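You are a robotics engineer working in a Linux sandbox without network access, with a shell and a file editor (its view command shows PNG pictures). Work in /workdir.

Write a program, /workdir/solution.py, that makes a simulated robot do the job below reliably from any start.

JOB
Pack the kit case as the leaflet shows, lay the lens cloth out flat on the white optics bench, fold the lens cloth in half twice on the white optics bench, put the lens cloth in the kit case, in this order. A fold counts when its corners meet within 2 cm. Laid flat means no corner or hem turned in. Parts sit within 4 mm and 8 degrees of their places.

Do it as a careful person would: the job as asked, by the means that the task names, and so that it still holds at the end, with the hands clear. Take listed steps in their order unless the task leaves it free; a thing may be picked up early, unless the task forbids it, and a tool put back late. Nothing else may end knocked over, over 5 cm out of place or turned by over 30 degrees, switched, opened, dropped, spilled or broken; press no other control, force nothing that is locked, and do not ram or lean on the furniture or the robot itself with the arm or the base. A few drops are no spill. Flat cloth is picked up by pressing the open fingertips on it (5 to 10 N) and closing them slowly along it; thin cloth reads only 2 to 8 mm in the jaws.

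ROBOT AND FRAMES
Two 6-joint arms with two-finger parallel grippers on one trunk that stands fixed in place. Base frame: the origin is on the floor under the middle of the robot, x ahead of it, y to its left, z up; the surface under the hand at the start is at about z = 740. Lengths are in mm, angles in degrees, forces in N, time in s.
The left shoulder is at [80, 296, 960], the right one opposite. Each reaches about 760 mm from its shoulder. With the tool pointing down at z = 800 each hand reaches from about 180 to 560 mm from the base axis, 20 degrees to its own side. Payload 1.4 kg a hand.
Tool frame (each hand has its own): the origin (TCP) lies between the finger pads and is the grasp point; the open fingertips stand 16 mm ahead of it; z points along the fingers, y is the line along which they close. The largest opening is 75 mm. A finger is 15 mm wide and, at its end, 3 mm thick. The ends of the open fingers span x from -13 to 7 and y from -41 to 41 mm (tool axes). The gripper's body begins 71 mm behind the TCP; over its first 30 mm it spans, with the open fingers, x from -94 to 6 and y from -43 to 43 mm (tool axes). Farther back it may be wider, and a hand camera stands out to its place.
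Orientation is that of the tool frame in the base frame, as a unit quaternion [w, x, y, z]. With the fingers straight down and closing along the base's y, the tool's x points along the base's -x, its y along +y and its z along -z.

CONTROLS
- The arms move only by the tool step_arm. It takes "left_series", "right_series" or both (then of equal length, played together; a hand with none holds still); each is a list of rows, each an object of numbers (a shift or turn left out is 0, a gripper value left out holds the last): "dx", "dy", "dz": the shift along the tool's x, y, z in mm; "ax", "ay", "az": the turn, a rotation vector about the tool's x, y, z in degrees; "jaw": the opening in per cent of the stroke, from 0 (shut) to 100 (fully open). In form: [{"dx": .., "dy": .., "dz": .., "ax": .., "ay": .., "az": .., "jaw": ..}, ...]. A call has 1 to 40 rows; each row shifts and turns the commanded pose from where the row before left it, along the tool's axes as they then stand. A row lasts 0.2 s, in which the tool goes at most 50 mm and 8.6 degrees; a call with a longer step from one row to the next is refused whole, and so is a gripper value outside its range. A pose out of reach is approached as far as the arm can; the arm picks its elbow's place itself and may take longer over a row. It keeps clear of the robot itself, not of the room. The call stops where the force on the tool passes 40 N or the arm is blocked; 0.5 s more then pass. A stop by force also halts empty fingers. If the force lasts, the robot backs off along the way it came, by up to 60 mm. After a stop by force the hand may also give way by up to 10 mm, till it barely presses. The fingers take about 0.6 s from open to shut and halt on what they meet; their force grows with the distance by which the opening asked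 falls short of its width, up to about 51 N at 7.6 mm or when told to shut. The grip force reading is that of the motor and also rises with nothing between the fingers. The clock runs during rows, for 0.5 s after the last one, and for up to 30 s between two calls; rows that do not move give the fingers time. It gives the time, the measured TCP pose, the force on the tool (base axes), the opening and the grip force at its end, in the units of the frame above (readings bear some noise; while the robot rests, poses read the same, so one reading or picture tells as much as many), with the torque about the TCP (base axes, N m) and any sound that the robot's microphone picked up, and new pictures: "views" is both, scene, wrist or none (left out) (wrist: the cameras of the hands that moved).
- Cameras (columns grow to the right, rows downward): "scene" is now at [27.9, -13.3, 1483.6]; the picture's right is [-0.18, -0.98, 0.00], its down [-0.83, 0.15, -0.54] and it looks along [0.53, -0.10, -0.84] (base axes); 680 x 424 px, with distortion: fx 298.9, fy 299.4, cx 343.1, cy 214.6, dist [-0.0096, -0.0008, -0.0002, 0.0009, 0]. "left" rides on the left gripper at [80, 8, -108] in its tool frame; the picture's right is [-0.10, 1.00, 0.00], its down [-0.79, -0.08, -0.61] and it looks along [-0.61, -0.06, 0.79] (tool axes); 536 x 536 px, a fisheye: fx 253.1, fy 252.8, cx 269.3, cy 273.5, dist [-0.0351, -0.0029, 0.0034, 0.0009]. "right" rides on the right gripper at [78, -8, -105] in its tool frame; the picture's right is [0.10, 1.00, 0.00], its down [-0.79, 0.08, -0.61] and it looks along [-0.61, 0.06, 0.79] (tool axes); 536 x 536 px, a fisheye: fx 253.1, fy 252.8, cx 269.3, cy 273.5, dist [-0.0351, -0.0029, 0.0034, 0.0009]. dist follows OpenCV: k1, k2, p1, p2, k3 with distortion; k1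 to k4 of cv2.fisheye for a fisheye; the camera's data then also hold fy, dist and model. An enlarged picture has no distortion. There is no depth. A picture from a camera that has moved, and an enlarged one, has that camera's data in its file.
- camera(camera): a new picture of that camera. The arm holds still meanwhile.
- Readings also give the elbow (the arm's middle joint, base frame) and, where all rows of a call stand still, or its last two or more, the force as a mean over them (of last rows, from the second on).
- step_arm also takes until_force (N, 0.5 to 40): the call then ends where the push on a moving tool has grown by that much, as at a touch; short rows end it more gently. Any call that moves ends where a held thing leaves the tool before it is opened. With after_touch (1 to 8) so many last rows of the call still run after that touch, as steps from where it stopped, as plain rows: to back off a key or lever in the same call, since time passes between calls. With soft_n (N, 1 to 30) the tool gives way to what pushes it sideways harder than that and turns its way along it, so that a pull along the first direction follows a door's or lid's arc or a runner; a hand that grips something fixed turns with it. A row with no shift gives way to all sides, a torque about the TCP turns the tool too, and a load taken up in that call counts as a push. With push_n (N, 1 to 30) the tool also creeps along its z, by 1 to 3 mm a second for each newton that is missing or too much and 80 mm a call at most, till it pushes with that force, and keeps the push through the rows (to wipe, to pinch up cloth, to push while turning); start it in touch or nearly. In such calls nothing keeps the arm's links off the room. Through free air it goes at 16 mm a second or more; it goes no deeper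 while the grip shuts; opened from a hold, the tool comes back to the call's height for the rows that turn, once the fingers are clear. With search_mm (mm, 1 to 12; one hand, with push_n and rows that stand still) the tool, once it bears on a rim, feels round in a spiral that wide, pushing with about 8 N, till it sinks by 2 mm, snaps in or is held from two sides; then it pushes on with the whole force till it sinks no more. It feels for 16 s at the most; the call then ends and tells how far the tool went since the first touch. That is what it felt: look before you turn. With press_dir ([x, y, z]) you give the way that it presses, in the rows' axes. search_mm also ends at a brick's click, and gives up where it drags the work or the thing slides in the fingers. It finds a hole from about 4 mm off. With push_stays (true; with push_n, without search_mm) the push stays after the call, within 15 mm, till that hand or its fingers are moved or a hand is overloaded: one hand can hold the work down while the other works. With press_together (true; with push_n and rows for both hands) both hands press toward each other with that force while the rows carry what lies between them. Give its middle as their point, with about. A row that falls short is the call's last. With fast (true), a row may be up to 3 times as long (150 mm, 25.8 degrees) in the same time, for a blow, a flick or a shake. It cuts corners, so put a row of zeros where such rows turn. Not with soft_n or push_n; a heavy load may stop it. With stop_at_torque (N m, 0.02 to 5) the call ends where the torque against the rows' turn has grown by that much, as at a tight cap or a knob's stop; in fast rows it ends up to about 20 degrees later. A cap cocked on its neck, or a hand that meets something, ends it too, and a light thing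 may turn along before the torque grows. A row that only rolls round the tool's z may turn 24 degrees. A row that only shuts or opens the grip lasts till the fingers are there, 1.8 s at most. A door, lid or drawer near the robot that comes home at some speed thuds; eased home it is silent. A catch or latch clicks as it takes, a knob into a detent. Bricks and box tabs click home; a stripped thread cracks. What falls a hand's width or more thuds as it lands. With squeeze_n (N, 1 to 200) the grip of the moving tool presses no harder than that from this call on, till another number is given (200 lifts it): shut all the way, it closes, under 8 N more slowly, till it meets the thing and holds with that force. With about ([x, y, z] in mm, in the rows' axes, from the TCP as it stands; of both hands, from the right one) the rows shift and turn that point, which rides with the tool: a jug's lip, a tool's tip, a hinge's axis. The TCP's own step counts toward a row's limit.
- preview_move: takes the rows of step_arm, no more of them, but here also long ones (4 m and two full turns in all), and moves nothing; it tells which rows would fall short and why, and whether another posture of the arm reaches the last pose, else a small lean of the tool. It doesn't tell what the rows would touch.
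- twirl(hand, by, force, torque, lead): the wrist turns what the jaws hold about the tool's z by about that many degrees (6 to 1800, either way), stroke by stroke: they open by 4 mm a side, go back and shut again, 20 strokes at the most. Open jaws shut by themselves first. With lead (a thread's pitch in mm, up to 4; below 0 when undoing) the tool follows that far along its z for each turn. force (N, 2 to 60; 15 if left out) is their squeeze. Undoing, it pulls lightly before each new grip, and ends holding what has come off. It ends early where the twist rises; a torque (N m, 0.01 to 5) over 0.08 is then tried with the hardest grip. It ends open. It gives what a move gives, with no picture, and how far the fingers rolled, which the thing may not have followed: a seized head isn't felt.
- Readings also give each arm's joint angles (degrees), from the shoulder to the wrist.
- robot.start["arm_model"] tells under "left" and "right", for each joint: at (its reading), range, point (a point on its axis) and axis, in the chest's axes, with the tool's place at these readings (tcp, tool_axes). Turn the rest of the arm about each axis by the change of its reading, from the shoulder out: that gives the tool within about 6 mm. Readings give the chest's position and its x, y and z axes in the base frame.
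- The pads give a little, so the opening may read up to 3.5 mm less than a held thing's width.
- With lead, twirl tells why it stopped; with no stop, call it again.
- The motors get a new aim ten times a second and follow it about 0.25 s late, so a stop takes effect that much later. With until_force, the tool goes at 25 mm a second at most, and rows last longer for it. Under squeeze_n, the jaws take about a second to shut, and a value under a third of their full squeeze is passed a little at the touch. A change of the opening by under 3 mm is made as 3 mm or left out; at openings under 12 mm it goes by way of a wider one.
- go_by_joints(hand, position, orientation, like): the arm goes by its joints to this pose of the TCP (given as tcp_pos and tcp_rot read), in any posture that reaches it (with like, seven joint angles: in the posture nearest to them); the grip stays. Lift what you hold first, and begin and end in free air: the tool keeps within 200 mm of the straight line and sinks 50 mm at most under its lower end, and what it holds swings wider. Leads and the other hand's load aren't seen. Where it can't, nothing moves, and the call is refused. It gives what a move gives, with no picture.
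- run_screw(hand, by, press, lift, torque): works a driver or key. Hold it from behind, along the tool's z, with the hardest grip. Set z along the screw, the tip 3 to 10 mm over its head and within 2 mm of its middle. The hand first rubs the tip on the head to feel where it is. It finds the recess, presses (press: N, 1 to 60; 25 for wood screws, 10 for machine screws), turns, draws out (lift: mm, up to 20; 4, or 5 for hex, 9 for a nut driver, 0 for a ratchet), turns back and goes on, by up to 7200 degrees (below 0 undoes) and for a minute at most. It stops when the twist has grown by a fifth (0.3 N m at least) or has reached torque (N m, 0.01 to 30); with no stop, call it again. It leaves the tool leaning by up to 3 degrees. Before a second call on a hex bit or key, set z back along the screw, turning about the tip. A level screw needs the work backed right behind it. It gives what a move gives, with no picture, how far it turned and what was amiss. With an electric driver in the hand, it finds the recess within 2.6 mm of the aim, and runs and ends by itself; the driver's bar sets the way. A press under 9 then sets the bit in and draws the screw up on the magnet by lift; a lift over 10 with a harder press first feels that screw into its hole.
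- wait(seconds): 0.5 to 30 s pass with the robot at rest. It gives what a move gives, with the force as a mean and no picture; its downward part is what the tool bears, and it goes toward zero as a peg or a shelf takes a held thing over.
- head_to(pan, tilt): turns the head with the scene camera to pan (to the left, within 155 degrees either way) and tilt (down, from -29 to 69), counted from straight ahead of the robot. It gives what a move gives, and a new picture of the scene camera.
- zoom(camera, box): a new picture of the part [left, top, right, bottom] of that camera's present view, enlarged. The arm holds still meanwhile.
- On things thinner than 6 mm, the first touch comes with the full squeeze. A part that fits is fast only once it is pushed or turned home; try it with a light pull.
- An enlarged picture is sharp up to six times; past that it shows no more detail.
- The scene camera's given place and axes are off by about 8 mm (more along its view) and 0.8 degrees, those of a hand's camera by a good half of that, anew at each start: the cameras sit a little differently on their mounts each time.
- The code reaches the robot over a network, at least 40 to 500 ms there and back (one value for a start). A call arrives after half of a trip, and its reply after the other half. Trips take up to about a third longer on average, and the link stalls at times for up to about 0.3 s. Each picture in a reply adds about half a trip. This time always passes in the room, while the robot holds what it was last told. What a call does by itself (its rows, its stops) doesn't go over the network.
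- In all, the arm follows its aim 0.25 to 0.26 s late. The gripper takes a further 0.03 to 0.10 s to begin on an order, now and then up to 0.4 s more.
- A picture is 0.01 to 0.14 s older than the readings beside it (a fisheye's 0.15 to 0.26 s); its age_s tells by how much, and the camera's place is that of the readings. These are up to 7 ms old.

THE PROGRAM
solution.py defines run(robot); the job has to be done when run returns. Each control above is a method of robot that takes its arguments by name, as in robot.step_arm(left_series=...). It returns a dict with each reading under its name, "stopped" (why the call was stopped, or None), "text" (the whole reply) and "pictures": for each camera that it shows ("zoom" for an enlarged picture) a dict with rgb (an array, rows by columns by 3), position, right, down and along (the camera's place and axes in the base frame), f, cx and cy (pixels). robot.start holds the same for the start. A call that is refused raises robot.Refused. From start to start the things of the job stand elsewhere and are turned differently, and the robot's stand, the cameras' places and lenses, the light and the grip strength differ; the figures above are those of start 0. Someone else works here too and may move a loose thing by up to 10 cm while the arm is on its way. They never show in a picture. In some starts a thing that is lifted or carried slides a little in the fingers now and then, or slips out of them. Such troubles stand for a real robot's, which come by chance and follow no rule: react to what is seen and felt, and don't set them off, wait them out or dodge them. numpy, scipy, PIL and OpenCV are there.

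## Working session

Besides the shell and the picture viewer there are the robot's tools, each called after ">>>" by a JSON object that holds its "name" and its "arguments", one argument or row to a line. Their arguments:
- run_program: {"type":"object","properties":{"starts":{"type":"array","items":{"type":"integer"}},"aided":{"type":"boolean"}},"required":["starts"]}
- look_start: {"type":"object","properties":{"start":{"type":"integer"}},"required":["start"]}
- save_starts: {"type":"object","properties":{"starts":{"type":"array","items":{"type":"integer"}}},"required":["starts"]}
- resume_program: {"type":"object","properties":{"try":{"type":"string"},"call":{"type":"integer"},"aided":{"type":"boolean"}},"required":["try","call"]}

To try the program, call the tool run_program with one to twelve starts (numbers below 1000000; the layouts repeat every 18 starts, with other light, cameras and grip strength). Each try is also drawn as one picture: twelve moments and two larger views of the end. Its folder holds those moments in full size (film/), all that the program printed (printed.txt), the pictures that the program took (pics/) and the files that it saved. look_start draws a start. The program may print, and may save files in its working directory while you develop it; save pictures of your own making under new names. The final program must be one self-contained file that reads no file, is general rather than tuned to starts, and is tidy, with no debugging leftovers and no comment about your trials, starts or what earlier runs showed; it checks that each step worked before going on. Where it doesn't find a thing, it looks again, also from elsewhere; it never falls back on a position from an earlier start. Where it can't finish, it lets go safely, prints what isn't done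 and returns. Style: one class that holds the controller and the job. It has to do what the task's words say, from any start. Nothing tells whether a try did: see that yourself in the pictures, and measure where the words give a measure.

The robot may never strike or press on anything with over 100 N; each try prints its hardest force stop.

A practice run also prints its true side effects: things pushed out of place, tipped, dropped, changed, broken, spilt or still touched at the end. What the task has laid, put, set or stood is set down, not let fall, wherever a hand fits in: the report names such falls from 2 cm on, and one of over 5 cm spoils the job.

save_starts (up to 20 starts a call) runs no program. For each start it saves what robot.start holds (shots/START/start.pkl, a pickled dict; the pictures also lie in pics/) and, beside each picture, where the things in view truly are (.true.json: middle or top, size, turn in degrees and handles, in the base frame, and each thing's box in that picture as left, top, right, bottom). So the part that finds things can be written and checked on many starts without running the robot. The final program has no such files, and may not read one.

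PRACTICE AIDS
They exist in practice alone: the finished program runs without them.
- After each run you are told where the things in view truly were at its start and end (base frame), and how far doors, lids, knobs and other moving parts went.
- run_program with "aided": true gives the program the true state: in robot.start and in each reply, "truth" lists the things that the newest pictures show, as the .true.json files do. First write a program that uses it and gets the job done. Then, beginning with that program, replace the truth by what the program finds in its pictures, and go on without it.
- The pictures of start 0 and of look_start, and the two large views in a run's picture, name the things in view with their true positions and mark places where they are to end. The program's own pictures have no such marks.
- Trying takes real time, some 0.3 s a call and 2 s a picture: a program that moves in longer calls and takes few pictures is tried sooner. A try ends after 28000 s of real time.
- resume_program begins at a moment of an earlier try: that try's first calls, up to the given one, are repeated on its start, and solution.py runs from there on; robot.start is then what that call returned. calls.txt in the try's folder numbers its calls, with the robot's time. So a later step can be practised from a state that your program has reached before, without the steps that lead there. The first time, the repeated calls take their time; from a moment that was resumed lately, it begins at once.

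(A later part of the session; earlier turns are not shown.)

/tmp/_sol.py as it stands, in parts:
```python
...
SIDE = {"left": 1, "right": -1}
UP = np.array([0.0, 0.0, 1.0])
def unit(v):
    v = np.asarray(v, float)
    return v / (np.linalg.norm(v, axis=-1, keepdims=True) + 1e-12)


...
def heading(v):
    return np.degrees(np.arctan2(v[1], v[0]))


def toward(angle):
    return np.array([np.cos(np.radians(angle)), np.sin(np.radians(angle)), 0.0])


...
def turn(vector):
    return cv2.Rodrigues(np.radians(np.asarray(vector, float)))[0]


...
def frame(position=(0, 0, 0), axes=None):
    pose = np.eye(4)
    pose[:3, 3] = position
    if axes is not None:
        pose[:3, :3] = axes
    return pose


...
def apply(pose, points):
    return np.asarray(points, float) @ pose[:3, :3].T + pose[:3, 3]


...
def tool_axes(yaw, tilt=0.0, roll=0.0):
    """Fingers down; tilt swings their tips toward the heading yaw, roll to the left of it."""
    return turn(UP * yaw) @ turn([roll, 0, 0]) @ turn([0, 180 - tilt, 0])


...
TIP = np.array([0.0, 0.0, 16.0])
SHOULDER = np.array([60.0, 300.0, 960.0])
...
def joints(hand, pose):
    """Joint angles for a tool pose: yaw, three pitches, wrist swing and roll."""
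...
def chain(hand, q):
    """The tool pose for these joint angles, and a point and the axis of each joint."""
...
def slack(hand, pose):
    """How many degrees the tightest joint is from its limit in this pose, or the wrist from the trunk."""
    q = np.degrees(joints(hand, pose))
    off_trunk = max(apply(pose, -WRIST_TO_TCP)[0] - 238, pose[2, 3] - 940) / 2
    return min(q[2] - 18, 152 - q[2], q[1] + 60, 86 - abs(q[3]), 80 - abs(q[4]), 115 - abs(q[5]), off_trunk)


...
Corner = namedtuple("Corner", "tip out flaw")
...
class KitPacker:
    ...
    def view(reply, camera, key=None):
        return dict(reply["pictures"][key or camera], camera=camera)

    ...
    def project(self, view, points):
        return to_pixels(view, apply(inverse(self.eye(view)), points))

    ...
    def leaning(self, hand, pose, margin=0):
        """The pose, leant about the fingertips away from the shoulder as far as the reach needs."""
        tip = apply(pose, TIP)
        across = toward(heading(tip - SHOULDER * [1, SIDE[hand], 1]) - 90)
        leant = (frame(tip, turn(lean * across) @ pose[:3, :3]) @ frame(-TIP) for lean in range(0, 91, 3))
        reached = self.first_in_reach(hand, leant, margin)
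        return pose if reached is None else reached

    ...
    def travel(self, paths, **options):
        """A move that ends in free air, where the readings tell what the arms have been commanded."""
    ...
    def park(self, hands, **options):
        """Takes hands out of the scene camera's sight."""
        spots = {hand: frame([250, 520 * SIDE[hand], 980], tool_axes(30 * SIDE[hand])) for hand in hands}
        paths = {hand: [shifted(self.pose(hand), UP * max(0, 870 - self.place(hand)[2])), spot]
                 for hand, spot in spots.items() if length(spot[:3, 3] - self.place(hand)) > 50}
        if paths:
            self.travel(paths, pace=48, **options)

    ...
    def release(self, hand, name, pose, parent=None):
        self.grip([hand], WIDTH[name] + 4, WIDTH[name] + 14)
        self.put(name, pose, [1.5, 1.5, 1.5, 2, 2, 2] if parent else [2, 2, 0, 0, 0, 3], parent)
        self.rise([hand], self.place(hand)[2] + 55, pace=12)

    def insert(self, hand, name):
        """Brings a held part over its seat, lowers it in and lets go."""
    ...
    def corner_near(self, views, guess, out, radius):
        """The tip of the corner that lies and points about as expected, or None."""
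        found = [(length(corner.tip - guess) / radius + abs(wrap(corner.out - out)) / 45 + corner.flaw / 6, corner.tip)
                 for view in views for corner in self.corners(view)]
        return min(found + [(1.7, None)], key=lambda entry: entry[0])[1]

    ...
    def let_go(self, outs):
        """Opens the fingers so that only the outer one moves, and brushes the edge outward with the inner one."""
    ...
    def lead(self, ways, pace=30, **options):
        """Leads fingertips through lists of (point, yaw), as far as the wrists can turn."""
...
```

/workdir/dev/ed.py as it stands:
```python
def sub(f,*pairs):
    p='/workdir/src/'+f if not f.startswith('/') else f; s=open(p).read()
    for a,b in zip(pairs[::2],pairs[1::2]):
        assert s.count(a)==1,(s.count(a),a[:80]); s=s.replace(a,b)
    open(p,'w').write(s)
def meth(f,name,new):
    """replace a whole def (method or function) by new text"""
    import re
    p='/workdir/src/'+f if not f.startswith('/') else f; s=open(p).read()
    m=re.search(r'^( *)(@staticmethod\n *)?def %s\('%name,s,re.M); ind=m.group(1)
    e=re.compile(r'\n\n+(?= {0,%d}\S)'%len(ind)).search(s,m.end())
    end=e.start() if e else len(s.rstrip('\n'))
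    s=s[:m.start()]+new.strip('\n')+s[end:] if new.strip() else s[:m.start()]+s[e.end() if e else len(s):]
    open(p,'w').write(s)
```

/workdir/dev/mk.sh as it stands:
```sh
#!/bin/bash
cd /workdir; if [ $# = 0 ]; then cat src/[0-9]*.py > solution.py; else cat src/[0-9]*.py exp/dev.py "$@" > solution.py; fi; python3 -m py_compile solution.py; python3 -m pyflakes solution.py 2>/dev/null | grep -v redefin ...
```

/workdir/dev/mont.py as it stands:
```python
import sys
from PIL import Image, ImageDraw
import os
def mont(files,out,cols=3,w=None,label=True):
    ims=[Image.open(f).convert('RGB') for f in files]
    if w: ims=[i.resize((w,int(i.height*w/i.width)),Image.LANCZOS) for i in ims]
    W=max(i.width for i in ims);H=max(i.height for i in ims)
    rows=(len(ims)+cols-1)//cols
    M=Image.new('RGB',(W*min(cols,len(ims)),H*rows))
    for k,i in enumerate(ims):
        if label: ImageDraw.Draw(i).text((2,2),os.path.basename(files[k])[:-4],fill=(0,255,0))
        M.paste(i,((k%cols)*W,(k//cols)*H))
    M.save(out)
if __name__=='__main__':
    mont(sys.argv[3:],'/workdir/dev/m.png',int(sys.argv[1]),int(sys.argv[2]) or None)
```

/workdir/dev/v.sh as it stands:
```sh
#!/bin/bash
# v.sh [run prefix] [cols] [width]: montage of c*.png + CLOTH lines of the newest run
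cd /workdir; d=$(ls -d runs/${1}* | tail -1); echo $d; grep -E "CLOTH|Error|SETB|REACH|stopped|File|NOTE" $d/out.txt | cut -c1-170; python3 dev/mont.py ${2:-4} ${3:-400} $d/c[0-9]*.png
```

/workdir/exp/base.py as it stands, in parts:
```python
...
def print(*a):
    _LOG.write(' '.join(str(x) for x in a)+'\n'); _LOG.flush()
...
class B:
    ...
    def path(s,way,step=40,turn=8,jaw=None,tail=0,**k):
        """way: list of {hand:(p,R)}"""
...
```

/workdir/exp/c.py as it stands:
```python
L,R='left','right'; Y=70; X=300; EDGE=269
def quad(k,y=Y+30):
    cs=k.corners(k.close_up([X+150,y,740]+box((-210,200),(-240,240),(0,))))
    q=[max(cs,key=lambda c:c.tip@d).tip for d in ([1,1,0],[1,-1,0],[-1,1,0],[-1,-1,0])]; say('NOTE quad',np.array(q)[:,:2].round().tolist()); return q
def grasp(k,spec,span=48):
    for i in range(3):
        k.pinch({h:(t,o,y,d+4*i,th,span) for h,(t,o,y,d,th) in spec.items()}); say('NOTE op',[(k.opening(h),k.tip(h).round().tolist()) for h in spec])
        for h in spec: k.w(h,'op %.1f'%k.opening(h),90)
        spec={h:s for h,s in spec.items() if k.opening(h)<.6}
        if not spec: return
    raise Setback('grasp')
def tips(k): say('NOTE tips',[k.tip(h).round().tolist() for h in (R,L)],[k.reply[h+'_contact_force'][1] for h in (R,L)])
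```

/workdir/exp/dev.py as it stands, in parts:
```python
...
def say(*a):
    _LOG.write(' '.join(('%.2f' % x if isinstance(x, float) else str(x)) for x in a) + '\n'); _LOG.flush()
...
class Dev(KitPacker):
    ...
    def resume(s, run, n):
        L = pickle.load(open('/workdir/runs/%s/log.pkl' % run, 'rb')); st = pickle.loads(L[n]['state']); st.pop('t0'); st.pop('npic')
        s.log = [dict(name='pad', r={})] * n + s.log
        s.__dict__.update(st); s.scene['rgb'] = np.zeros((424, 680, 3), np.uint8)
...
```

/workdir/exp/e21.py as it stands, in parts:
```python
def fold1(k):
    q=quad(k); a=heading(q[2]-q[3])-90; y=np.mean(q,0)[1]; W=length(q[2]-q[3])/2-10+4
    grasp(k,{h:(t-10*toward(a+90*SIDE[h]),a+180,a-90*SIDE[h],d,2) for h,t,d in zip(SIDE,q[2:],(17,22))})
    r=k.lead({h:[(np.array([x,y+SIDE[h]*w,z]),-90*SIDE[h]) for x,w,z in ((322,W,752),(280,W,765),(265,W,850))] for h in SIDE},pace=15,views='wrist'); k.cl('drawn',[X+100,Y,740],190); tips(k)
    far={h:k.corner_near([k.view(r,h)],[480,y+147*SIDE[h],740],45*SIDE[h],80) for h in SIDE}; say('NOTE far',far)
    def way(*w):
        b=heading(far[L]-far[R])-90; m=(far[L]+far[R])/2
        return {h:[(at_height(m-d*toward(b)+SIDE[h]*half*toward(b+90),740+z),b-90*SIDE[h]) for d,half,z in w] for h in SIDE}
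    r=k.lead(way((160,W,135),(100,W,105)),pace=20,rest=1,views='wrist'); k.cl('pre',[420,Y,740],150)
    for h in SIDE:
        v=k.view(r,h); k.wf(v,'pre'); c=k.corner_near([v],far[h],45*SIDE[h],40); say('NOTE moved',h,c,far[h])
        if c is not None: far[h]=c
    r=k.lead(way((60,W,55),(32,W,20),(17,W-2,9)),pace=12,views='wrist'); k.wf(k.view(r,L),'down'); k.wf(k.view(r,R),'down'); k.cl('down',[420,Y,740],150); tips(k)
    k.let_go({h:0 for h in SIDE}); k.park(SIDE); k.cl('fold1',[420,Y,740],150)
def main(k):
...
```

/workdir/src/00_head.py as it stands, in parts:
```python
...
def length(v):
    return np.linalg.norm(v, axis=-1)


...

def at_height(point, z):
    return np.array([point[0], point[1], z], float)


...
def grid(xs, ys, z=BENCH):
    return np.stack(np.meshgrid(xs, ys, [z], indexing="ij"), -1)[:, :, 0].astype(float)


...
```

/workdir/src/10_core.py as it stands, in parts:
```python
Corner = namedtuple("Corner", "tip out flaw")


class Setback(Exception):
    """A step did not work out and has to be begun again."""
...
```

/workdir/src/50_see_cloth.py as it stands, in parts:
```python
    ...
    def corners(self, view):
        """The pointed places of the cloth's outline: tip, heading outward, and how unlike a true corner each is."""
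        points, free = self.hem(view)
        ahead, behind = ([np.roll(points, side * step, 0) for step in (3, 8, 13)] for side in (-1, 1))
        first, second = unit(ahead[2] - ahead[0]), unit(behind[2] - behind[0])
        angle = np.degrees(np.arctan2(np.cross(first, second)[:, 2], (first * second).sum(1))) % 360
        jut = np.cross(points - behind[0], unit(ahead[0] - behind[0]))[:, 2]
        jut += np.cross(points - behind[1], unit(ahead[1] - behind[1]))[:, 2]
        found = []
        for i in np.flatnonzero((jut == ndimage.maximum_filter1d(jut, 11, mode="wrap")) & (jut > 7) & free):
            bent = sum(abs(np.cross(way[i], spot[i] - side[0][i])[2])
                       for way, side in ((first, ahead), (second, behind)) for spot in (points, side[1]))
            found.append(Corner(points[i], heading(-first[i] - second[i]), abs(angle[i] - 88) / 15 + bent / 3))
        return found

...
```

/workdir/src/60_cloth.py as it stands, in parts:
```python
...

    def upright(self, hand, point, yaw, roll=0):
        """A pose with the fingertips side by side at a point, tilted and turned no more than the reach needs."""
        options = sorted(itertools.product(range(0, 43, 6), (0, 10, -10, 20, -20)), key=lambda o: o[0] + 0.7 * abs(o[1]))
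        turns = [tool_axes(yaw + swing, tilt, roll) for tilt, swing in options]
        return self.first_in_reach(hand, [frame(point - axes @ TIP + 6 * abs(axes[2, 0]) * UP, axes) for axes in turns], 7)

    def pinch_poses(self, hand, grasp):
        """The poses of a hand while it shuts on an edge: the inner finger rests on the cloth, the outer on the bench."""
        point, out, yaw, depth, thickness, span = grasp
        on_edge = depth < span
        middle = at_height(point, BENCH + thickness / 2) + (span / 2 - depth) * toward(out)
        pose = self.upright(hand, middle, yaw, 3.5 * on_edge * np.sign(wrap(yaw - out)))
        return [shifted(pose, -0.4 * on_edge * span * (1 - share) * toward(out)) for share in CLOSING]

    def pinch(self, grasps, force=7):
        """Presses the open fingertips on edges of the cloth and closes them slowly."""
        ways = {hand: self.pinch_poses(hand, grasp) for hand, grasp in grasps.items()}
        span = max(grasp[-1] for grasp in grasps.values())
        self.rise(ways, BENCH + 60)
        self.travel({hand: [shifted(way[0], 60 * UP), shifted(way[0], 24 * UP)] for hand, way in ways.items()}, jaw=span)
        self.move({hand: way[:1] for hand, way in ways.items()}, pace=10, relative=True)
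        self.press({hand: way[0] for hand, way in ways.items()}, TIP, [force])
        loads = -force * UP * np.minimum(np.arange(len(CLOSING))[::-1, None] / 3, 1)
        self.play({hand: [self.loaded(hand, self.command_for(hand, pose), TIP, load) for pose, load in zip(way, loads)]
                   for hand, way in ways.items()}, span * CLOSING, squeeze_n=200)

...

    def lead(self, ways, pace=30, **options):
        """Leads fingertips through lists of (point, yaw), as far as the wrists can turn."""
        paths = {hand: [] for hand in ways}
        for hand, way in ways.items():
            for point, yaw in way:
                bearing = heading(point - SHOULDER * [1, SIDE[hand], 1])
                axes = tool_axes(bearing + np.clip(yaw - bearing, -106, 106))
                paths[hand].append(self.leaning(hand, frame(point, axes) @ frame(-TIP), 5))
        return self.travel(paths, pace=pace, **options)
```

View /workdir/dev/m.png

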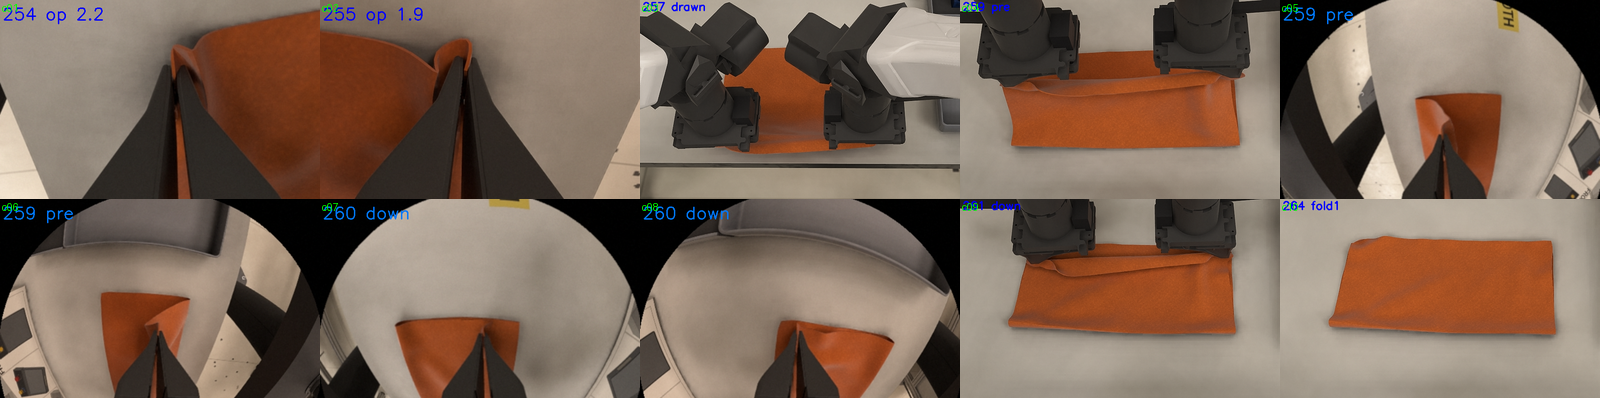

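```bash
cd /workdir; python3 - <<'E'
import sys; sys.path.insert(0,'dev')
from ed import *
sub('00_head.py','''def at_height(''','''def crossing(a, along_a, b, along_b):
    """Where two level lines meet."""
    return a + along_a * np.cross(b - a, along_b)[2] / (np.cross(along_a, along_b)[2] + 1e-9)


def at_height(''')
sub('50_see_cloth.py','for step in (3, 8, 13)]','for step in (3, 8, 13, 30)]','''            found.append(Corner(points[i], heading''','''            apex = crossing(ahead[2][i], ahead[3][i] - ahead[2][i], behind[2][i], behind[3][i] - behind[2][i])
            tip = apex if length(apex - points[i]) < 12 else points[i]
            found.append(Corner(tip, heading''')
E
cat >> exp/dev.py <<'E'
def _top(s, tag, at, half=170):
    c = s.cl(tag, at, half); v = s.view(s.log[-1]['r'], 'scene', 'zoom'); sc = 212 / half
    P = grid(at[0] - (np.arange(424) - 212) / sc, at[1] - (np.arange(680) - 340) / sc, 744); u = s.project(v, P).astype(np.float32)
    im = cv2.remap(v['rgb'][..., ::-1].copy(), u[..., 0], u[..., 1], cv2.INTER_CUBIC)
    for i, p in enumerate(c): cv2.circle(im, (int(340 - (p[1] - at[1]) * sc), int(212 - (p[0] - at[0]) * sc)), 3, [(255, 0, 0), (0, 255, 0), (255, 255, 0), (255, 0, 255)][i], -1)
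    cv2.putText(im, '%d %s' % (len(s.log) - 1, tag), (5, 22), 0, .8, (255, 0, 0), 2); cv2.imwrite('c%02d.png' % s.npic, im); return c
Dev.top = _top
E
sed -i "s/k.cl('fold1',\[420,Y,740\],150)/k.top('fold1',[420,Y,740],125)/; s/-10+4/-13+13/; s/t-10\*toward/t-13*toward/; s/(17,22)/(20,20)/" exp/e21.py; dev/mk.sh exp/c.py exp/e21.py
```

```text
(no output)
```

>>> {"name": "resume_program", "arguments": {
  "try": "020_start4",
  "call": 247,
  "aided": true
}}

```text
start 4: the program ran to its end; ended at 491 s after 17 calls; force stops 0; side effects: none; picture: runs/030_start4/film.png
truly, at the start (base frame, mm): vision camera middle [477.0, -101.0, 765.0], turned 147.0 degrees; camera lens middle [536.0, 35.0, 765.0], turned -97.0 degrees; dust cap middle [482.0, 60.0, 748.0], turned -76.0 degrees; lens cap middle [574.0, -24.0, 748.0], turned 88.0 degrees; lens cloth middle [486.0, 295.0, 760.0], its own corners [[434.0, 344.0, 741.0], [494.0, 303.0, 741.0], [594.0, 205.0, 741.0], [458.0, 271.0, 774.0]], 19% lying open; white optics bench top [555.0, 70.0, 740.0], turned -90.0 degrees; kit case top [410.0, -255.0, 744.0], turned -90.0 degrees; kit case middle [448.0, -255.0, 757.0], turned -90.0 degrees
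truly, at the end (base frame, mm): vision camera middle [559.0, -207.0, 769.0], turned 89.0 degrees; camera lens middle [557.0, -313.0, 769.0], turned -128.0 degrees; dust cap middle [559.0, -207.0, 798.0], turned -106.0 degrees; lens cap middle [558.0, -313.0, 797.0], turned 53.0 degrees; lens cloth middle [408.0, 99.0, 742.0], its own corners [[475.0, 243.0, 743.0], [476.0, -47.0, 742.0], [479.0, -49.0, 744.0], [468.0, 233.0, 752.0]], 52% lying open; white optics bench top [555.0, 70.0, 740.0], turned -90.0 degrees; kit case top [412.0, -258.0, 744.0], turned -91.0 degrees; kit case middle [450.0, -258.0, 757.0], turned -91.0 degrees
```

```bash
cd /workdir; dev/v.sh '' 4 400
```

```text
runs/030_start4
NOTE quad [[606.0, 216.0], [610.0, -77.0], [321.0, 213.0], [316.0, -81.0]]
NOTE op [(2.1, [332.0, 198.0, 741.0]), (4.5, [330.0, -69.0, 743.0])]
CLOTH 257 drawn [[476, 228, 744], [490, -60, 745], [267, -80, 857], [260, 203, 854]] 0.77 860.00 sides [288. 250. 283. 244.] 
NOTE tips [[270.0, -71.0, 849.0], [267.0, 207.0, 849.0]] [0.3, -1.0]
NOTE far {'left': array([480.8, 228.2, 742. ]), 'right': array([496.9, -66.1, 742. ])}
CLOTH 259 pre [[479, 229, 744], [487, -60, 745], [397, -69, 855], [373, 213, 849]] 0.52 857.00 sides [289. 142. 283. 150.] 
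NOTE moved left [487.2 232.2 742. ] [480.8 228.2 742. ]
NOTE moved right [495. -67. 742.] [496.9 -66.1 742. ]
CLOTH 261 down [[482, 232, 744], [486, -58, 745], [475, -62, 760], [463, 219, 755]] 0.50 761.00 sides [290.  19. 281.  26.] 
NOTE tips [[478.0, -57.0, 751.0], [470.0, 220.0, 749.0]] [-1.4, -0.2]
CLOTH 264 fold1 [[485, 231, 743], [486, -59, 742], [489, -61, 744], [478, 221, 752]] 0.52 752.00 sides [290.   4. 282.  15.] 
```

View /workdir/dev/m.png

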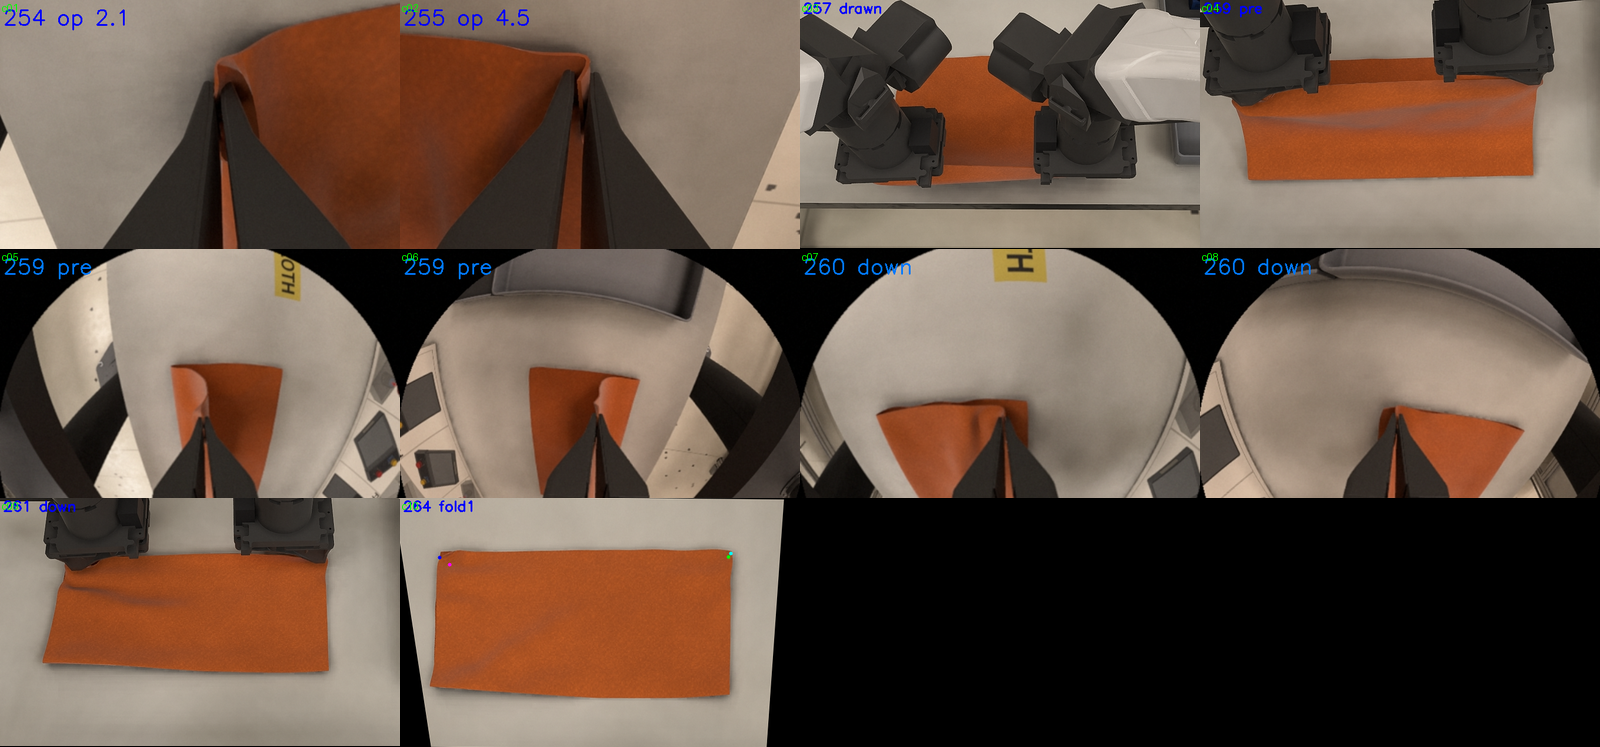

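```bash
cd /workdir
cat > exp/e22.py <<'E'
def fold2(k):
    q=quad(k); m=(q[0]+q[2])/2; g=(q[1]+q[3])/2; along=unit(m-g); a=heading(q[0]-q[2])
    grasp(k,{L:(m,a+90,a,27,4)}); k.cl('held',[420,Y+60,740],150); st=k.tip(L)
    r=k.lead({L:[(st+10*UP,a),(st+90*along+30*UP,a)]},pace=15); st=k.tip(L); q=quad(k); ends=[q[1],q[3]]
    def way(*w):
        g=np.mean(ends,0); b=heading(ends[0]-ends[1]); return {L:[(at_height(g+d*toward(b+90),740+z),b) for d,z in w]}
    r=k.lead(way((240,100),(160,135),(100,105)),pace=20,rest=1,views='wrist'); v=k.view(r,L); k.wf(v,'pre'); k.cl('pre',[420,Y+60,740],150)
    for w in ((60,58),(38,26)):
        for i,o in enumerate((-45,-135)):
            c=k.corner_near([v],ends[i],o,40); say('NOTE moved',c,ends[i])
            if c is not None: ends[i]=c
        r=k.lead(way(w),pace=15,rest=1,views='wrist'); v=k.view(r,L); k.wf(v,'down')
    r=k.lead(way((22,13)),pace=15,views='wrist'); k.wf(k.view(r,L),'down'); k.cl('down',[420,Y+30,740],120); tips(k)
    k.let_go({L:heading(ends[0]-ends[1])-90}); k.park(SIDE); k.top('fold2',[420,Y+30,740],110)
def main(k):
    k.resume('030_start4',264); fold2(k)
E
dev/mk.sh exp/c.py exp/e22.py
```

```text
(no output)
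```

>>> {"name": "resume_program", "arguments": {
  "try": "030_start4",
  "call": 264,
  "aided": true
}}

```text
start 4: the program ran to its end; ended at 521 s after 19 calls; force stops 0; side effects: none; picture: runs/031_start4/film.png
truly, at the start (base frame, mm): vision camera middle [477.0, -101.0, 765.0], turned 147.0 degrees; camera lens middle [536.0, 35.0, 765.0], turned -97.0 degrees; dust cap middle [482.0, 60.0, 748.0], turned -76.0 degrees; lens cap middle [574.0, -24.0, 748.0], turned 88.0 degrees; lens cloth middle [486.0, 295.0, 760.0], its own corners [[434.0, 344.0, 741.0], [494.0, 303.0, 741.0], [594.0, 205.0, 741.0], [458.0, 271.0, 774.0]], 19% lying open; white optics bench top [555.0, 70.0, 740.0], turned -90.0 degrees; kit case top [410.0, -255.0, 744.0], turned -90.0 degrees; kit case middle [448.0, -255.0, 757.0], turned -90.0 degrees
truly, at the end (base frame, mm): vision camera middle [559.0, -207.0, 769.0], turned 89.0 degrees; camera lens middle [557.0, -313.0, 769.0], turned -128.0 degrees; dust cap middle [559.0, -207.0, 798.0], turned -106.0 degrees; lens cap middle [558.0, -313.0, 797.0], turned 53.0 degrees; lens cloth middle [419.0, 124.0, 748.0], its own corners [[476.0, 78.0, 751.0], [495.0, 67.0, 741.0], [498.0, 67.0, 742.0], [474.0, 46.0, 741.0]], 27% lying open; white optics bench top [555.0, 70.0, 740.0], turned -90.0 degrees; kit case top [412.0, -258.0, 744.0], turned -91.0 degrees; kit case middle [450.0, -258.0, 757.0], turned -91.0 degrees
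```

```bash
cd /workdir; dev/v.sh '' 3 530
```

```text
runs/031_start4
NOTE quad [[495.0, 233.0], [495.0, -61.0], [357.0, 238.0], [347.0, -59.0]]
NOTE op [(2.6, [423.0, 216.0, 741.0])]
CLOTH 272 held [[464, 242, 746], [487, -48, 741], [489, -48, 743], [460, 220, 764]] 0.48 764.00 sides [291.   3. 270.  29.] 
NOTE quad [[424.0, 326.0], [511.0, 40.0], [377.0, 344.0], [365.0, 31.0]]
CLOTH 276 pre [[457, 182, 838], [504, 55, 741], [507, 54, 743], [464, 142, 868]] 0.27 884.00 sides [167.   4. 159.  50.] 
NOTE moved [511.   55.5 742. ] [511.4  40.1 742. ]
NOTE moved [365.1  42.1 742. ] [365.2  30.6 742. ]
NOTE moved [507.5  53.9 742. ] [511.   55.5 742. ]
NOTE moved [365.3  41.4 742. ] [365.1  42.1 742. ]
CLOTH 280 down [[481, 84, 771], [504, 55, 742], [507, 55, 743], [467, 76, 777]] 0.25 793.00 sides [47.  3. 57. 17.] 
NOTE tips [[252.0, -522.0, 966.0], [433.0, 70.0, 753.0]] [0.2, 0.1]
CLOTH 283 fold2 [[486, 66, 751], [505, 55, 741], [508, 55, 742], [484, 34, 741]] 0.27 783.00 sides [24.  3. 32. 34.] 
```

View /workdir/dev/m.png

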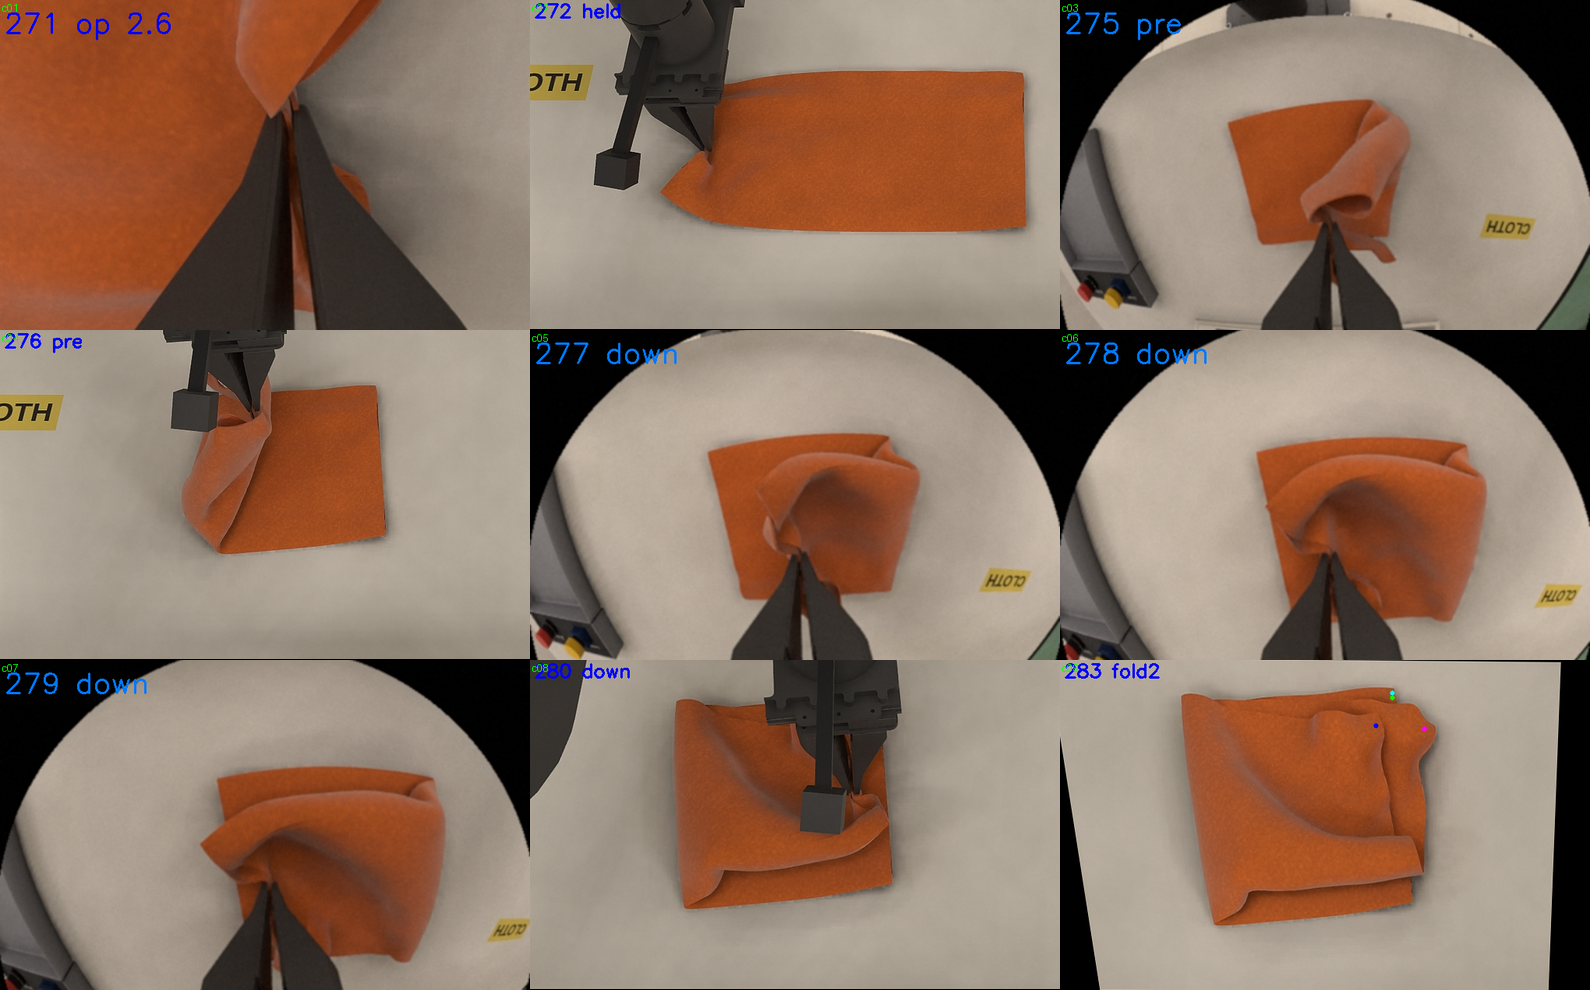

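```bash
cd /workdir
cat > dev/a2.py <<'E'
from lib import *
def balls(h,pose,op=4):
    B=[(0,0,8,9),(-10,0,-20,20),(-12,0,-50,22),(-48,0,-50,22),(-44.5,0,-130,36),(-44.5,0,-166,38),(80,8*SIDE[h],-108,18),(55,5*SIDE[h],-115,10),(35,3*SIDE[h],-120,10),(15,0,-120,12)]+[(x,y,-86,20) for x in(-77,-44,-11) for y in(-27,0,27)]
    B=np.array(B,float); q=joints(h,pose); _,P,A=chain(h,q)
    arm=[np.r_[P[4]-70*A[4],36],np.r_[P[3],42]]+[np.r_[P[3]+s*(P[2]-P[3]),36] for s in(.15,.3,.45,.6)]
    return np.r_[np.c_[apply(pose,B[:,:3]),B[:,3]],arm]
def clr(a,b):
    A,B=balls('left',a),balls('right',b); D=length(A[:,None,:3]-B[:,:3])-A[:,None,3]-B[:,3]; i=np.unravel_index(D.argmin(),D.shape); return D.min(),i
def P(h,p,yaw,lean,dirn=None):
    b=heading(np.array(p)-SHOULDER*[1,SIDE[h],1]) if dirn is None else dirn
    for l in range(lean,60,2):
        T=frame(p,turn(l*toward(b-90))@tool_axes(yaw))@frame(-TIP)
        if slack(h,T)>4: return T,l
    return frame(p,turn(lean*toward(b-90))@tool_axes(yaw))@frame(-TIP),-1
if __name__=='__main__':
  for xn in (290,345):
    for y,z in ((215,742),(215,850),(140,875),(10,750)):
        print(xn,y,z)
        for ly,ll in ((0,0),(-25,0),(-45,0),(-70,0),(25,0)):
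            o=[]
            for ry,rl in ((45,25),(45,35),(45,42),(70,35),(100,25),(135,20),(20,35)):
                a,la=P('left',[xn+120,y,z],ly,ll); b,lb=P('right',[xn,y,z],ry,rl); d,i=clr(a,b); o.append('%3d(%2d) %4.0f %2d/%2d'%(ry,lb,d,*i))
            print('  L%4d(%2d) |'%(ly,la),' | '.join(o))
E
cd dev; python3 a2.py
```

```text
290 215 742
  L   0( 0) |  45(25)  -32  6/11 |  45(35)  -14  6/11 |  45(42)    1  6/11 |  70(35)  -16  6/10 | 100(25)    4  6/13 | 135(-1)   11  6/16 |  20(35)  -15  6/12
  L -25( 0) |  45(25)   -2  6/11 |  45(35)   19  6/12 |  45(42)   34  6/12 |  70(35)   15  6/10 | 100(25)   21  6/10 | 135(-1)   37  6/16 |  20(35)   19  6/12
  L -45( 0) |  45(25)   15 19/10 |  45(35)   20 19/10 |  45(42)   29 19/10 |  70(35)   27 19/10 | 100(25)   43  6/10 | 135(-1)   51 16/ 6 |  20(35)   20 19/12
  L -70( 0) |  45(25)    0 19/ 5 |  45(35)   12 19/10 |  45(42)   19 19/10 |  70(35)   17 19/10 | 100(25)   36 19/ 5 | 135(-1)   37 13/ 6 |  20(35)   11 19/12
  L  25( 0) |  45(25)  -18  6/10 |  45(35)  -33  6/10 |  45(42)  -21  6/10 |  70(35)   -6  6/10 | 100(25)    6  6/16 | 135(-1)   17  6/16 |  20(35)  -24  6/11
290 215 850
  L   0( 0) |  45(25)  -32  6/11 |  45(35)  -14  6/11 |  45(42)    1  6/11 |  70(35)  -16  6/10 | 100(25)    4  6/13 | 135(-1)   11  6/16 |  20(35)  -15  6/12
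  L -25( 0) |  45(25)   -2  6/11 |  45(35)   19  6/12 |  45(42)   34  6/12 |  70(35)   15  6/10 | 100(25)   21  6/10 | 135(-1)   37  6/16 |  20(35)   19  6/12
  L -45( 0) |  45(25)   15 19/10 |  45(35)   20 19/10 |  45(42)   29 19/10 |  70(35)   27 19/10 | 100(25)   32 24/20 | 135(-1)   37 24/20 |  20(35)   20 19/12
  L -70( 0) |  45(25)    0 19/ 5 |  45(35)   12 19/10 |  45(42)   19 19/10 |  70(35)   17 19/10 | 100(25)   23 24/20 | 135(-1)   27 24/20 |  20(35)   11 19/12
  L  25( 0) |  45(25)  -18  6/10 |  45(35)  -33  6/10 |  45(42)  -21  6/10 |  70(35)   -6  6/10 | 100(25)    6  6/16 | 135(-1)   17  6/16 |  20(35)  -24  6/11
290 140 875
  L   0( 0) |  45(25)  -29  6/11 |  45(35)  -12  6/11 |  45(42)    2  6/11 |  70(35)  -13  6/10 | 100(-1)    6  6/13 | 135(-1)   13  6/16 |  20(35)  -15  6/12
  L -25( 0) |  45(25)   -1  6/11 |  45(35)   20  6/11 |  45(42)   36  6/11 |  70(35)   16  6/10 | 100(-1)   23  6/10 | 135(-1)   38  6/16 |  20(35)   19  6/12
  L -45( 0) |  45(25)   17 19/10 |  45(35)   26 19/10 |  45(42)   36 19/10 |  70(35)   33 19/10 | 100(-1)   45 24/20 | 135(-1)   48 24/20 |  20(35)   25 16/10
  L -70( 0) |  45(25)   10 19/ 4 |  45(35)   16 19/10 |  45(42)   25 19/10 |  70(35)   21 19/10 | 100(-1)   35 24/20 | 135(-1)   37 24/20 |  20(35)   15 19/12
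  L  25( 0) |  45(25)  -18  6/10 |  45(35)  -34  6/10 |  45(42)  -21  6/10 |  70(35)   -1  6/10 | 100(-1)    8  6/16 | 135(-1)   19  6/16 |  20(35)  -26  6/11
290 10 750
  L   0( 0) |  45(25)  -25  6/10 |  45(35)   -7  6/11 |  45(-1)    7  6/11 |  70(-1)   -5  6/10 | 100(-1)   13  6/13 | 135(-1)   17  6/16 |  20(35)  -12  6/12
  L -25( 0) |  45(25)   -0  6/11 |  45(35)   22  6/11 |  45(-1)   37  6/11 |  70(-1)   19  6/10 | 100(-1)   29  6/10 | 135(-1)   39  6/16 |  20(35)   19  6/12
  L -45( 0) |  45(25)   26 19/10 |  45(35)   39 19/10 |  45(-1)   50 16/10 |  70(-1)   46  6/10 | 100(-1)   50  6/10 | 135(-1)   55 16/ 6 |  20(35)   33 16/10
  L -70( 0) |  45(25)   16 19/10 |  45(35)   26 19/10 |  45(-1)   37 19/10 |  70(-1)   35 19/10 | 100(-1)   60 19/13 | 135(-1)   43 13/ 6 |  20(35)   27 16/10
  L  25( 0) |  45(25)  -16  6/10 |  45(35)  -24  6/10 |  45(-1)  -14  6/10 |  70(-1)    8  6/13 | 100(-1)   13  6/16 | 135(-1)   23  6/ 6 |  20(35)  -24  6/11
345 215 742
  L   0( 0) |  45(25)  -28  6/11 |  45(35)  -12  6/11 |  45(42)    3  6/11 |  70(35)  -12  6/10 | 100(25)    7  6/13 | 135(20)   14  6/16 |  20(35)  -15  6/12
  L -25( 0) |  45(25)   -1  6/11 |  45(35)   21  6/11 |  45(42)   36  6/11 |  70(35)   17  6/10 | 100(25)   24  6/10 | 135(20)   38  6/16 |  20(35)   19  6/12
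  L -45( 0) |  45(25)   15 19/10 |  45(35)   20 19/10 |  45(42)   29 19/10 |  70(35)   30 19/10 | 100(25)   46  6/10 | 135(20)   52 16/ 6 |  20(35)   22 19/12
  L -70( 0) |  45(25)    4 19/ 4 |  45(35)   11 19/10 |  45(42)   18 19/10 |  70(35)   21 19/10 | 100(25)   41 19/ 5 | 135(20)   39 13/ 6 |  20(35)   13 19/12
  L  25( 0) |  45(25)  -18  6/10 |  45(35)  -33  6/10 |  45(42)  -20  6/10 |  70(35)    0  6/10 | 100(25)    8  6/16 | 135(20)   20  6/16 |  20(35)  -26  6/11
345 215 850
  L   0( 0) |  45(29)  -23  6/11 |  45(35)  -12  6/11 |  45(42)    3  6/11 |  70(35)  -12  6/10 | 100(27)   10  6/13 | 135(22)   16  6/16 |  20(35)  -15  6/12
  L -25( 0) |  45(29)    7  6/11 |  45(35)   21  6/11 |  45(42)   36  6/11 |  70(35)   17  6/10 | 100(27)   27  6/10 | 135(22)   41  6/16 |  20(35)   19  6/12
  L -45( 0) |  45(29)   16 19/10 |  45(35)   20 19/10 |  45(42)   29 19/10 |  70(35)   30 19/10 | 100(27)   29 24/20 | 135(22)   33 24/20 |  20(35)   22 19/12
  L -70( 0) |  45(29)    9 19/10 |  45(35)   11 19/10 |  45(42)   18 19/10 |  70(35)   21 19/10 | 100(27)   18 24/20 | 135(22)   22 24/20 |  20(35)   13 19/12
  L  25( 0) |  45(29)  -26  6/10 |  45(35)  -33  6/10 |  45(42)  -20  6/10 |  70(35)    0  6/10 | 100(27)   10  6/16 | 135(22)   20  6/16 |  20(35)  -26  6/11
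345 140 875
  L   0( 6) |  45(25)  -29  6/11 |  45(35)  -12  6/11 |  45(42)    2  6/11 |  70(35)  -13  6/10 | 100(25)   -2  6/13 | 135(20)    4  6/16 |  20(35)  -12  6/12
  L -25( 6) |  45(25)   -1  6/12 |  45(35)   19  6/12 |  45(42)   34  6/12 |  70(35)   16  6/10 | 100(25)   16  6/10 | 135(20)   31  6/16 |  20(35)   21  6/12
  L -45( 6) |  45(25)    6 19/10 |  45(35)   15 19/10 |  45(42)   25 19/10 |  70(35)   19 19/10 | 100(25)   31 24/20 | 135(20)   32 24/20 |  20(35)   13 19/12
  L -70( 4) |  45(25)    1 19/ 4 |  45(35)    8 19/10 |  45(42)   16 19/10 |  70(35)   13 19/10 | 100(25)   20 24/20 | 135(20)   22 24/20 |  20(35)    7 19/12
  L  25( 4) |  45(25)  -22  6/13 |  45(35)  -34  6/10 |  45(42)  -21  6/10 |  70(35)   -5  6/13 | 100(25)    2  6/16 | 135(20)   13  6/16 |  20(35)  -29  6/11
345 10 750
  L   0( 4) |  45(25)  -23  6/11 |  45(35)   -7  6/11 |  45(42)    8  6/11 |  70(35)   -5  6/10 | 100(25)    9  6/13 | 135(20)   12  6/16 |  20(35)  -11  6/12
  L -25( 4) |  45(25)   -0  6/11 |  45(35)   22  6/11 |  45(42)   37  6/11 |  70(35)   19  6/10 | 100(25)   26  6/10 | 135(20)   37  6/16 |  20(35)   20  6/12
  L -45( 4) |  45(25)   18 19/10 |  45(35)   32 19/10 |  45(42)   44 19/10 |  70(35)   41 19/10 | 100(25)   48  6/10 | 135(20)   55 16/ 6 |  20(35)   33 19/12
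  L -70( 4) |  45(25)    8 19/10 |  45(35)   18 19/10 |  45(42)   30 19/10 |  70(35)   28 19/10 | 100(25)   51 19/13 | 135(20)   43 13/ 6 |  20(35)   20 19/12
  L  25( 2) |  45(25)  -15  6/10 |  45(35)  -20  6/10 |  45(42)  -11  6/10 |  70(35)    9  6/13 | 100(25)   13  6/16 | 135(20)   23  6/ 6 |  20(35)  -22  6/11
```

```bash
cd /workdir; python3 - <<'E'
import sys; sys.path.insert(0,'dev')
from ed import *
sub('00_head.py','''Corner = namedtuple("Corner", "tip out flaw")
''','''Corner = namedtuple("Corner", "tip out flaw")
# A pinch at a point of the hem: the inner finger comes down depth inside of it, against the heading out.
Pinch = namedtuple("Pinch", "point out yaw depth thickness tilt span", defaults=(20, 2, 0, 48))
''')
sub('60_cloth.py','def upright(self, hand, point, yaw, roll=0):','def upright(self, hand, point, yaw, least_tilt=0, roll=0):','range(0, 43, 6)','range(least_tilt, 43, 3)',
'point, out, yaw, depth, thickness, span = grasp','point, out, yaw, depth, thickness, tilt, span = grasp','middle, yaw, 3.5','middle, yaw, tilt, 3.5','grasp[-1] for','grasp.span for')
meth('60_cloth.py','lead','''
    def lead(self, ways, pace=30, **options):
        """Leads fingertips through lists of (point, yaw) or (point, yaw, tilt), as far as the wrists can turn."""
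        paths = {hand: [] for hand in ways}
        for hand, way in ways.items():
            for point, yaw, *tilt in way:
                bearing = heading(point - SHOULDER * [1, SIDE[hand], 1])
                axes = tool_axes(bearing + np.clip(yaw - bearing, -106, 106), *tilt)
                paths[hand].append(self.leaning(hand, frame(point, axes) @ frame(-TIP), 5))
        return self.travel(paths, pace=pace, **options)
''')
sub('/workdir/exp/c.py','{h:(t,o,y,d+4*i,th,span) for h,(t,o,y,d,th) in spec.items()}','{h:Pinch(*s)._replace(depth=s[3]+4*i) for h,s in spec.items()}')
E
cat > exp/e23.py <<'E'
def fold2(k):
    q=quad(k); a=heading(q[0]-q[2])
    grasp(k,{L:(q[0]-6*toward(a),a+60,a-30,36,4,0,54)})
    grasp(k,{R:(q[2],a+140,a+50,34,5,34,54)}); k.cl('held',[420,Y+60,740],150)
    gap_=length(k.tip(L)-k.tip(R))/2+7; m=(k.tip(L)+k.tip(R))/2; off=(m-(q[0]+q[2])/2)@toward(a); say('NOTE gap',gap_,off)
    def way(g,b,*w): return {h:[(at_height(g+d*toward(b+90)+SIDE[h]*gap_*toward(b),740+z),b+yaw,t) for d,z in w] for h,yaw,t in ((L,-30,0),(R,58,34))}
    r=k.lead(way(m,a,(0,15),(10,60),(0,110)),pace=15,rest=1,views='wrist'); v=k.view(r,L); k.wf(v,'up'); k.wf(k.view(r,R),'up'); k.cl('up',[420,Y+60,740],150); tips(k)
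    ends=[k.corner_near([v,k.view(r,R)],p+60*toward(a+90),o,70) for p,o in ((q[1],-45),(q[3],-135))]; say('NOTE ends',ends)
    def go(*w):
        b=heading(ends[0]-ends[1]); return k.lead(way(np.mean(ends,0)+off*toward(b),b,*w),pace=15,rest=1,views='wrist')
    for w in (((160,135),(105,105)),((65,58),)):
        r=go(*w); v=k.view(r,L); k.wf(v,'pre')
        for i,o in enumerate((-45,-135)):
            c=k.corner_near([v,k.view(r,R)],ends[i],o,40); say('NOTE moved',c,ends[i])
            if c is not None: ends[i]=c
    r=go((40,26),(24,13)); k.wf(k.view(r,L),'down'); k.cl('down',[420,Y+30,740],120); tips(k)
    k.let_go({R:-32}); k.park([R]); r=k.lead({L:[(k.tip(L),20)]},views='wrist'); k.wf(k.view(r,L),'turned'); k.cl('turned',[420,Y+30,740],120)
    k.let_go({L:-70}); k.park(SIDE); k.top('fold2',[420,Y+30,740],110)
def main(k):
    k.resume('030_start4',264); fold2(k)
E
dev/mk.sh exp/c.py exp/e23.py
```

```text
Traceback (most recent call last):
  File "<stdin>", line 3, in <module>
  File "/workdir/dev/ed.py", line 4, in sub
    assert s.count(a)==1,(s.count(a),a[:80]); s=s.replace(a,b)
           ^^^^^^^^^^^^^
AssertionError: (0, 'Corner = namedtuple("Corner", "tip out flaw")\n')
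```

>>> {"name": "resume_program", "arguments": {
  "try": "030_start4",
  "call": 264,
  "aided": true
}}

```text
start 4: the program ran to its end; ended at 492 s after 1 calls; force stops 0; side effects: none; picture: runs/032_start4/film.png
truly, at the start (base frame, mm): vision camera middle [477.0, -101.0, 765.0], turned 147.0 degrees; camera lens middle [536.0, 35.0, 765.0], turned -97.0 degrees; dust cap middle [482.0, 60.0, 748.0], turned -76.0 degrees; lens cap middle [574.0, -24.0, 748.0], turned 88.0 degrees; lens cloth middle [486.0, 295.0, 760.0], its own corners [[434.0, 344.0, 741.0], [494.0, 303.0, 741.0], [594.0, 205.0, 741.0], [458.0, 271.0, 774.0]], 19% lying open; white optics bench top [555.0, 70.0, 740.0], turned -90.0 degrees; kit case top [410.0, -255.0, 744.0], turned -90.0 degrees; kit case middle [448.0, -255.0, 757.0], turned -90.0 degrees
truly, at the end (base frame, mm): vision camera middle [559.0, -207.0, 769.0], turned 89.0 degrees; camera lens middle [557.0, -313.0, 769.0], turned -128.0 degrees; dust cap middle [559.0, -207.0, 798.0], turned -106.0 degrees; lens cap middle [558.0, -313.0, 797.0], turned 53.0 degrees; lens cloth middle [408.0, 99.0, 742.0], its own corners [[475.0, 243.0, 743.0], [476.0, -47.0, 742.0], [479.0, -49.0, 744.0], [468.0, 233.0, 752.0]], 52% lying open; white optics bench top [555.0, 70.0, 740.0], turned -90.0 degrees; kit case top [412.0, -258.0, 744.0], turned -91.0 degrees; kit case middle [450.0, -258.0, 757.0], turned -91.0 degrees
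EXC
```

```bash
cd /workdir; dev/v.sh '' 4 400
```

```text
runs/032_start4
NOTE quad [[495.0, 233.0], [495.0, -61.0], [357.0, 238.0], [347.0, -59.0]]
  File "solution.py", line 1288, in run
  File "solution.py", line 1345, in main
  File "solution.py", line 1328, in fold2
  File "solution.py", line 1320, in grasp
    k.pinch({h:(t,o,y,d+4*i,th,span) for h,(t,o,y,d,th) in spec.items()}); say('NOTE op',[(k.opening(h),k.tip(h).round().tolist()) for h in spec])
ValueError: too many values to unpack (expected 5)
Traceback (most recent call last):
  File "/workdir/dev/mont.py", line 15, in <module>
    mont(sys.argv[3:],'/workdir/dev/m.png',int(sys.argv[1]),int(sys.argv[2]) or None)
    ~~~~^^^^^^^^^^^^^^^^^^^^^^^^^^^^^^^^^^^^^^^^^^^^^^^^^^^^^^^^^^^^^^^^^^^^^^^^^^^^^
  File "/workdir/dev/mont.py", line 5, in mont
    ims=[Image.open(f).convert('RGB') for f in files]
         ~~~~~~~~~~^^^
    fp = builtins.open(filename, "rb")
FileNotFoundError: [Errno 2] No such file or directory: 'runs/032_start4/c[0-9]*.png'
```

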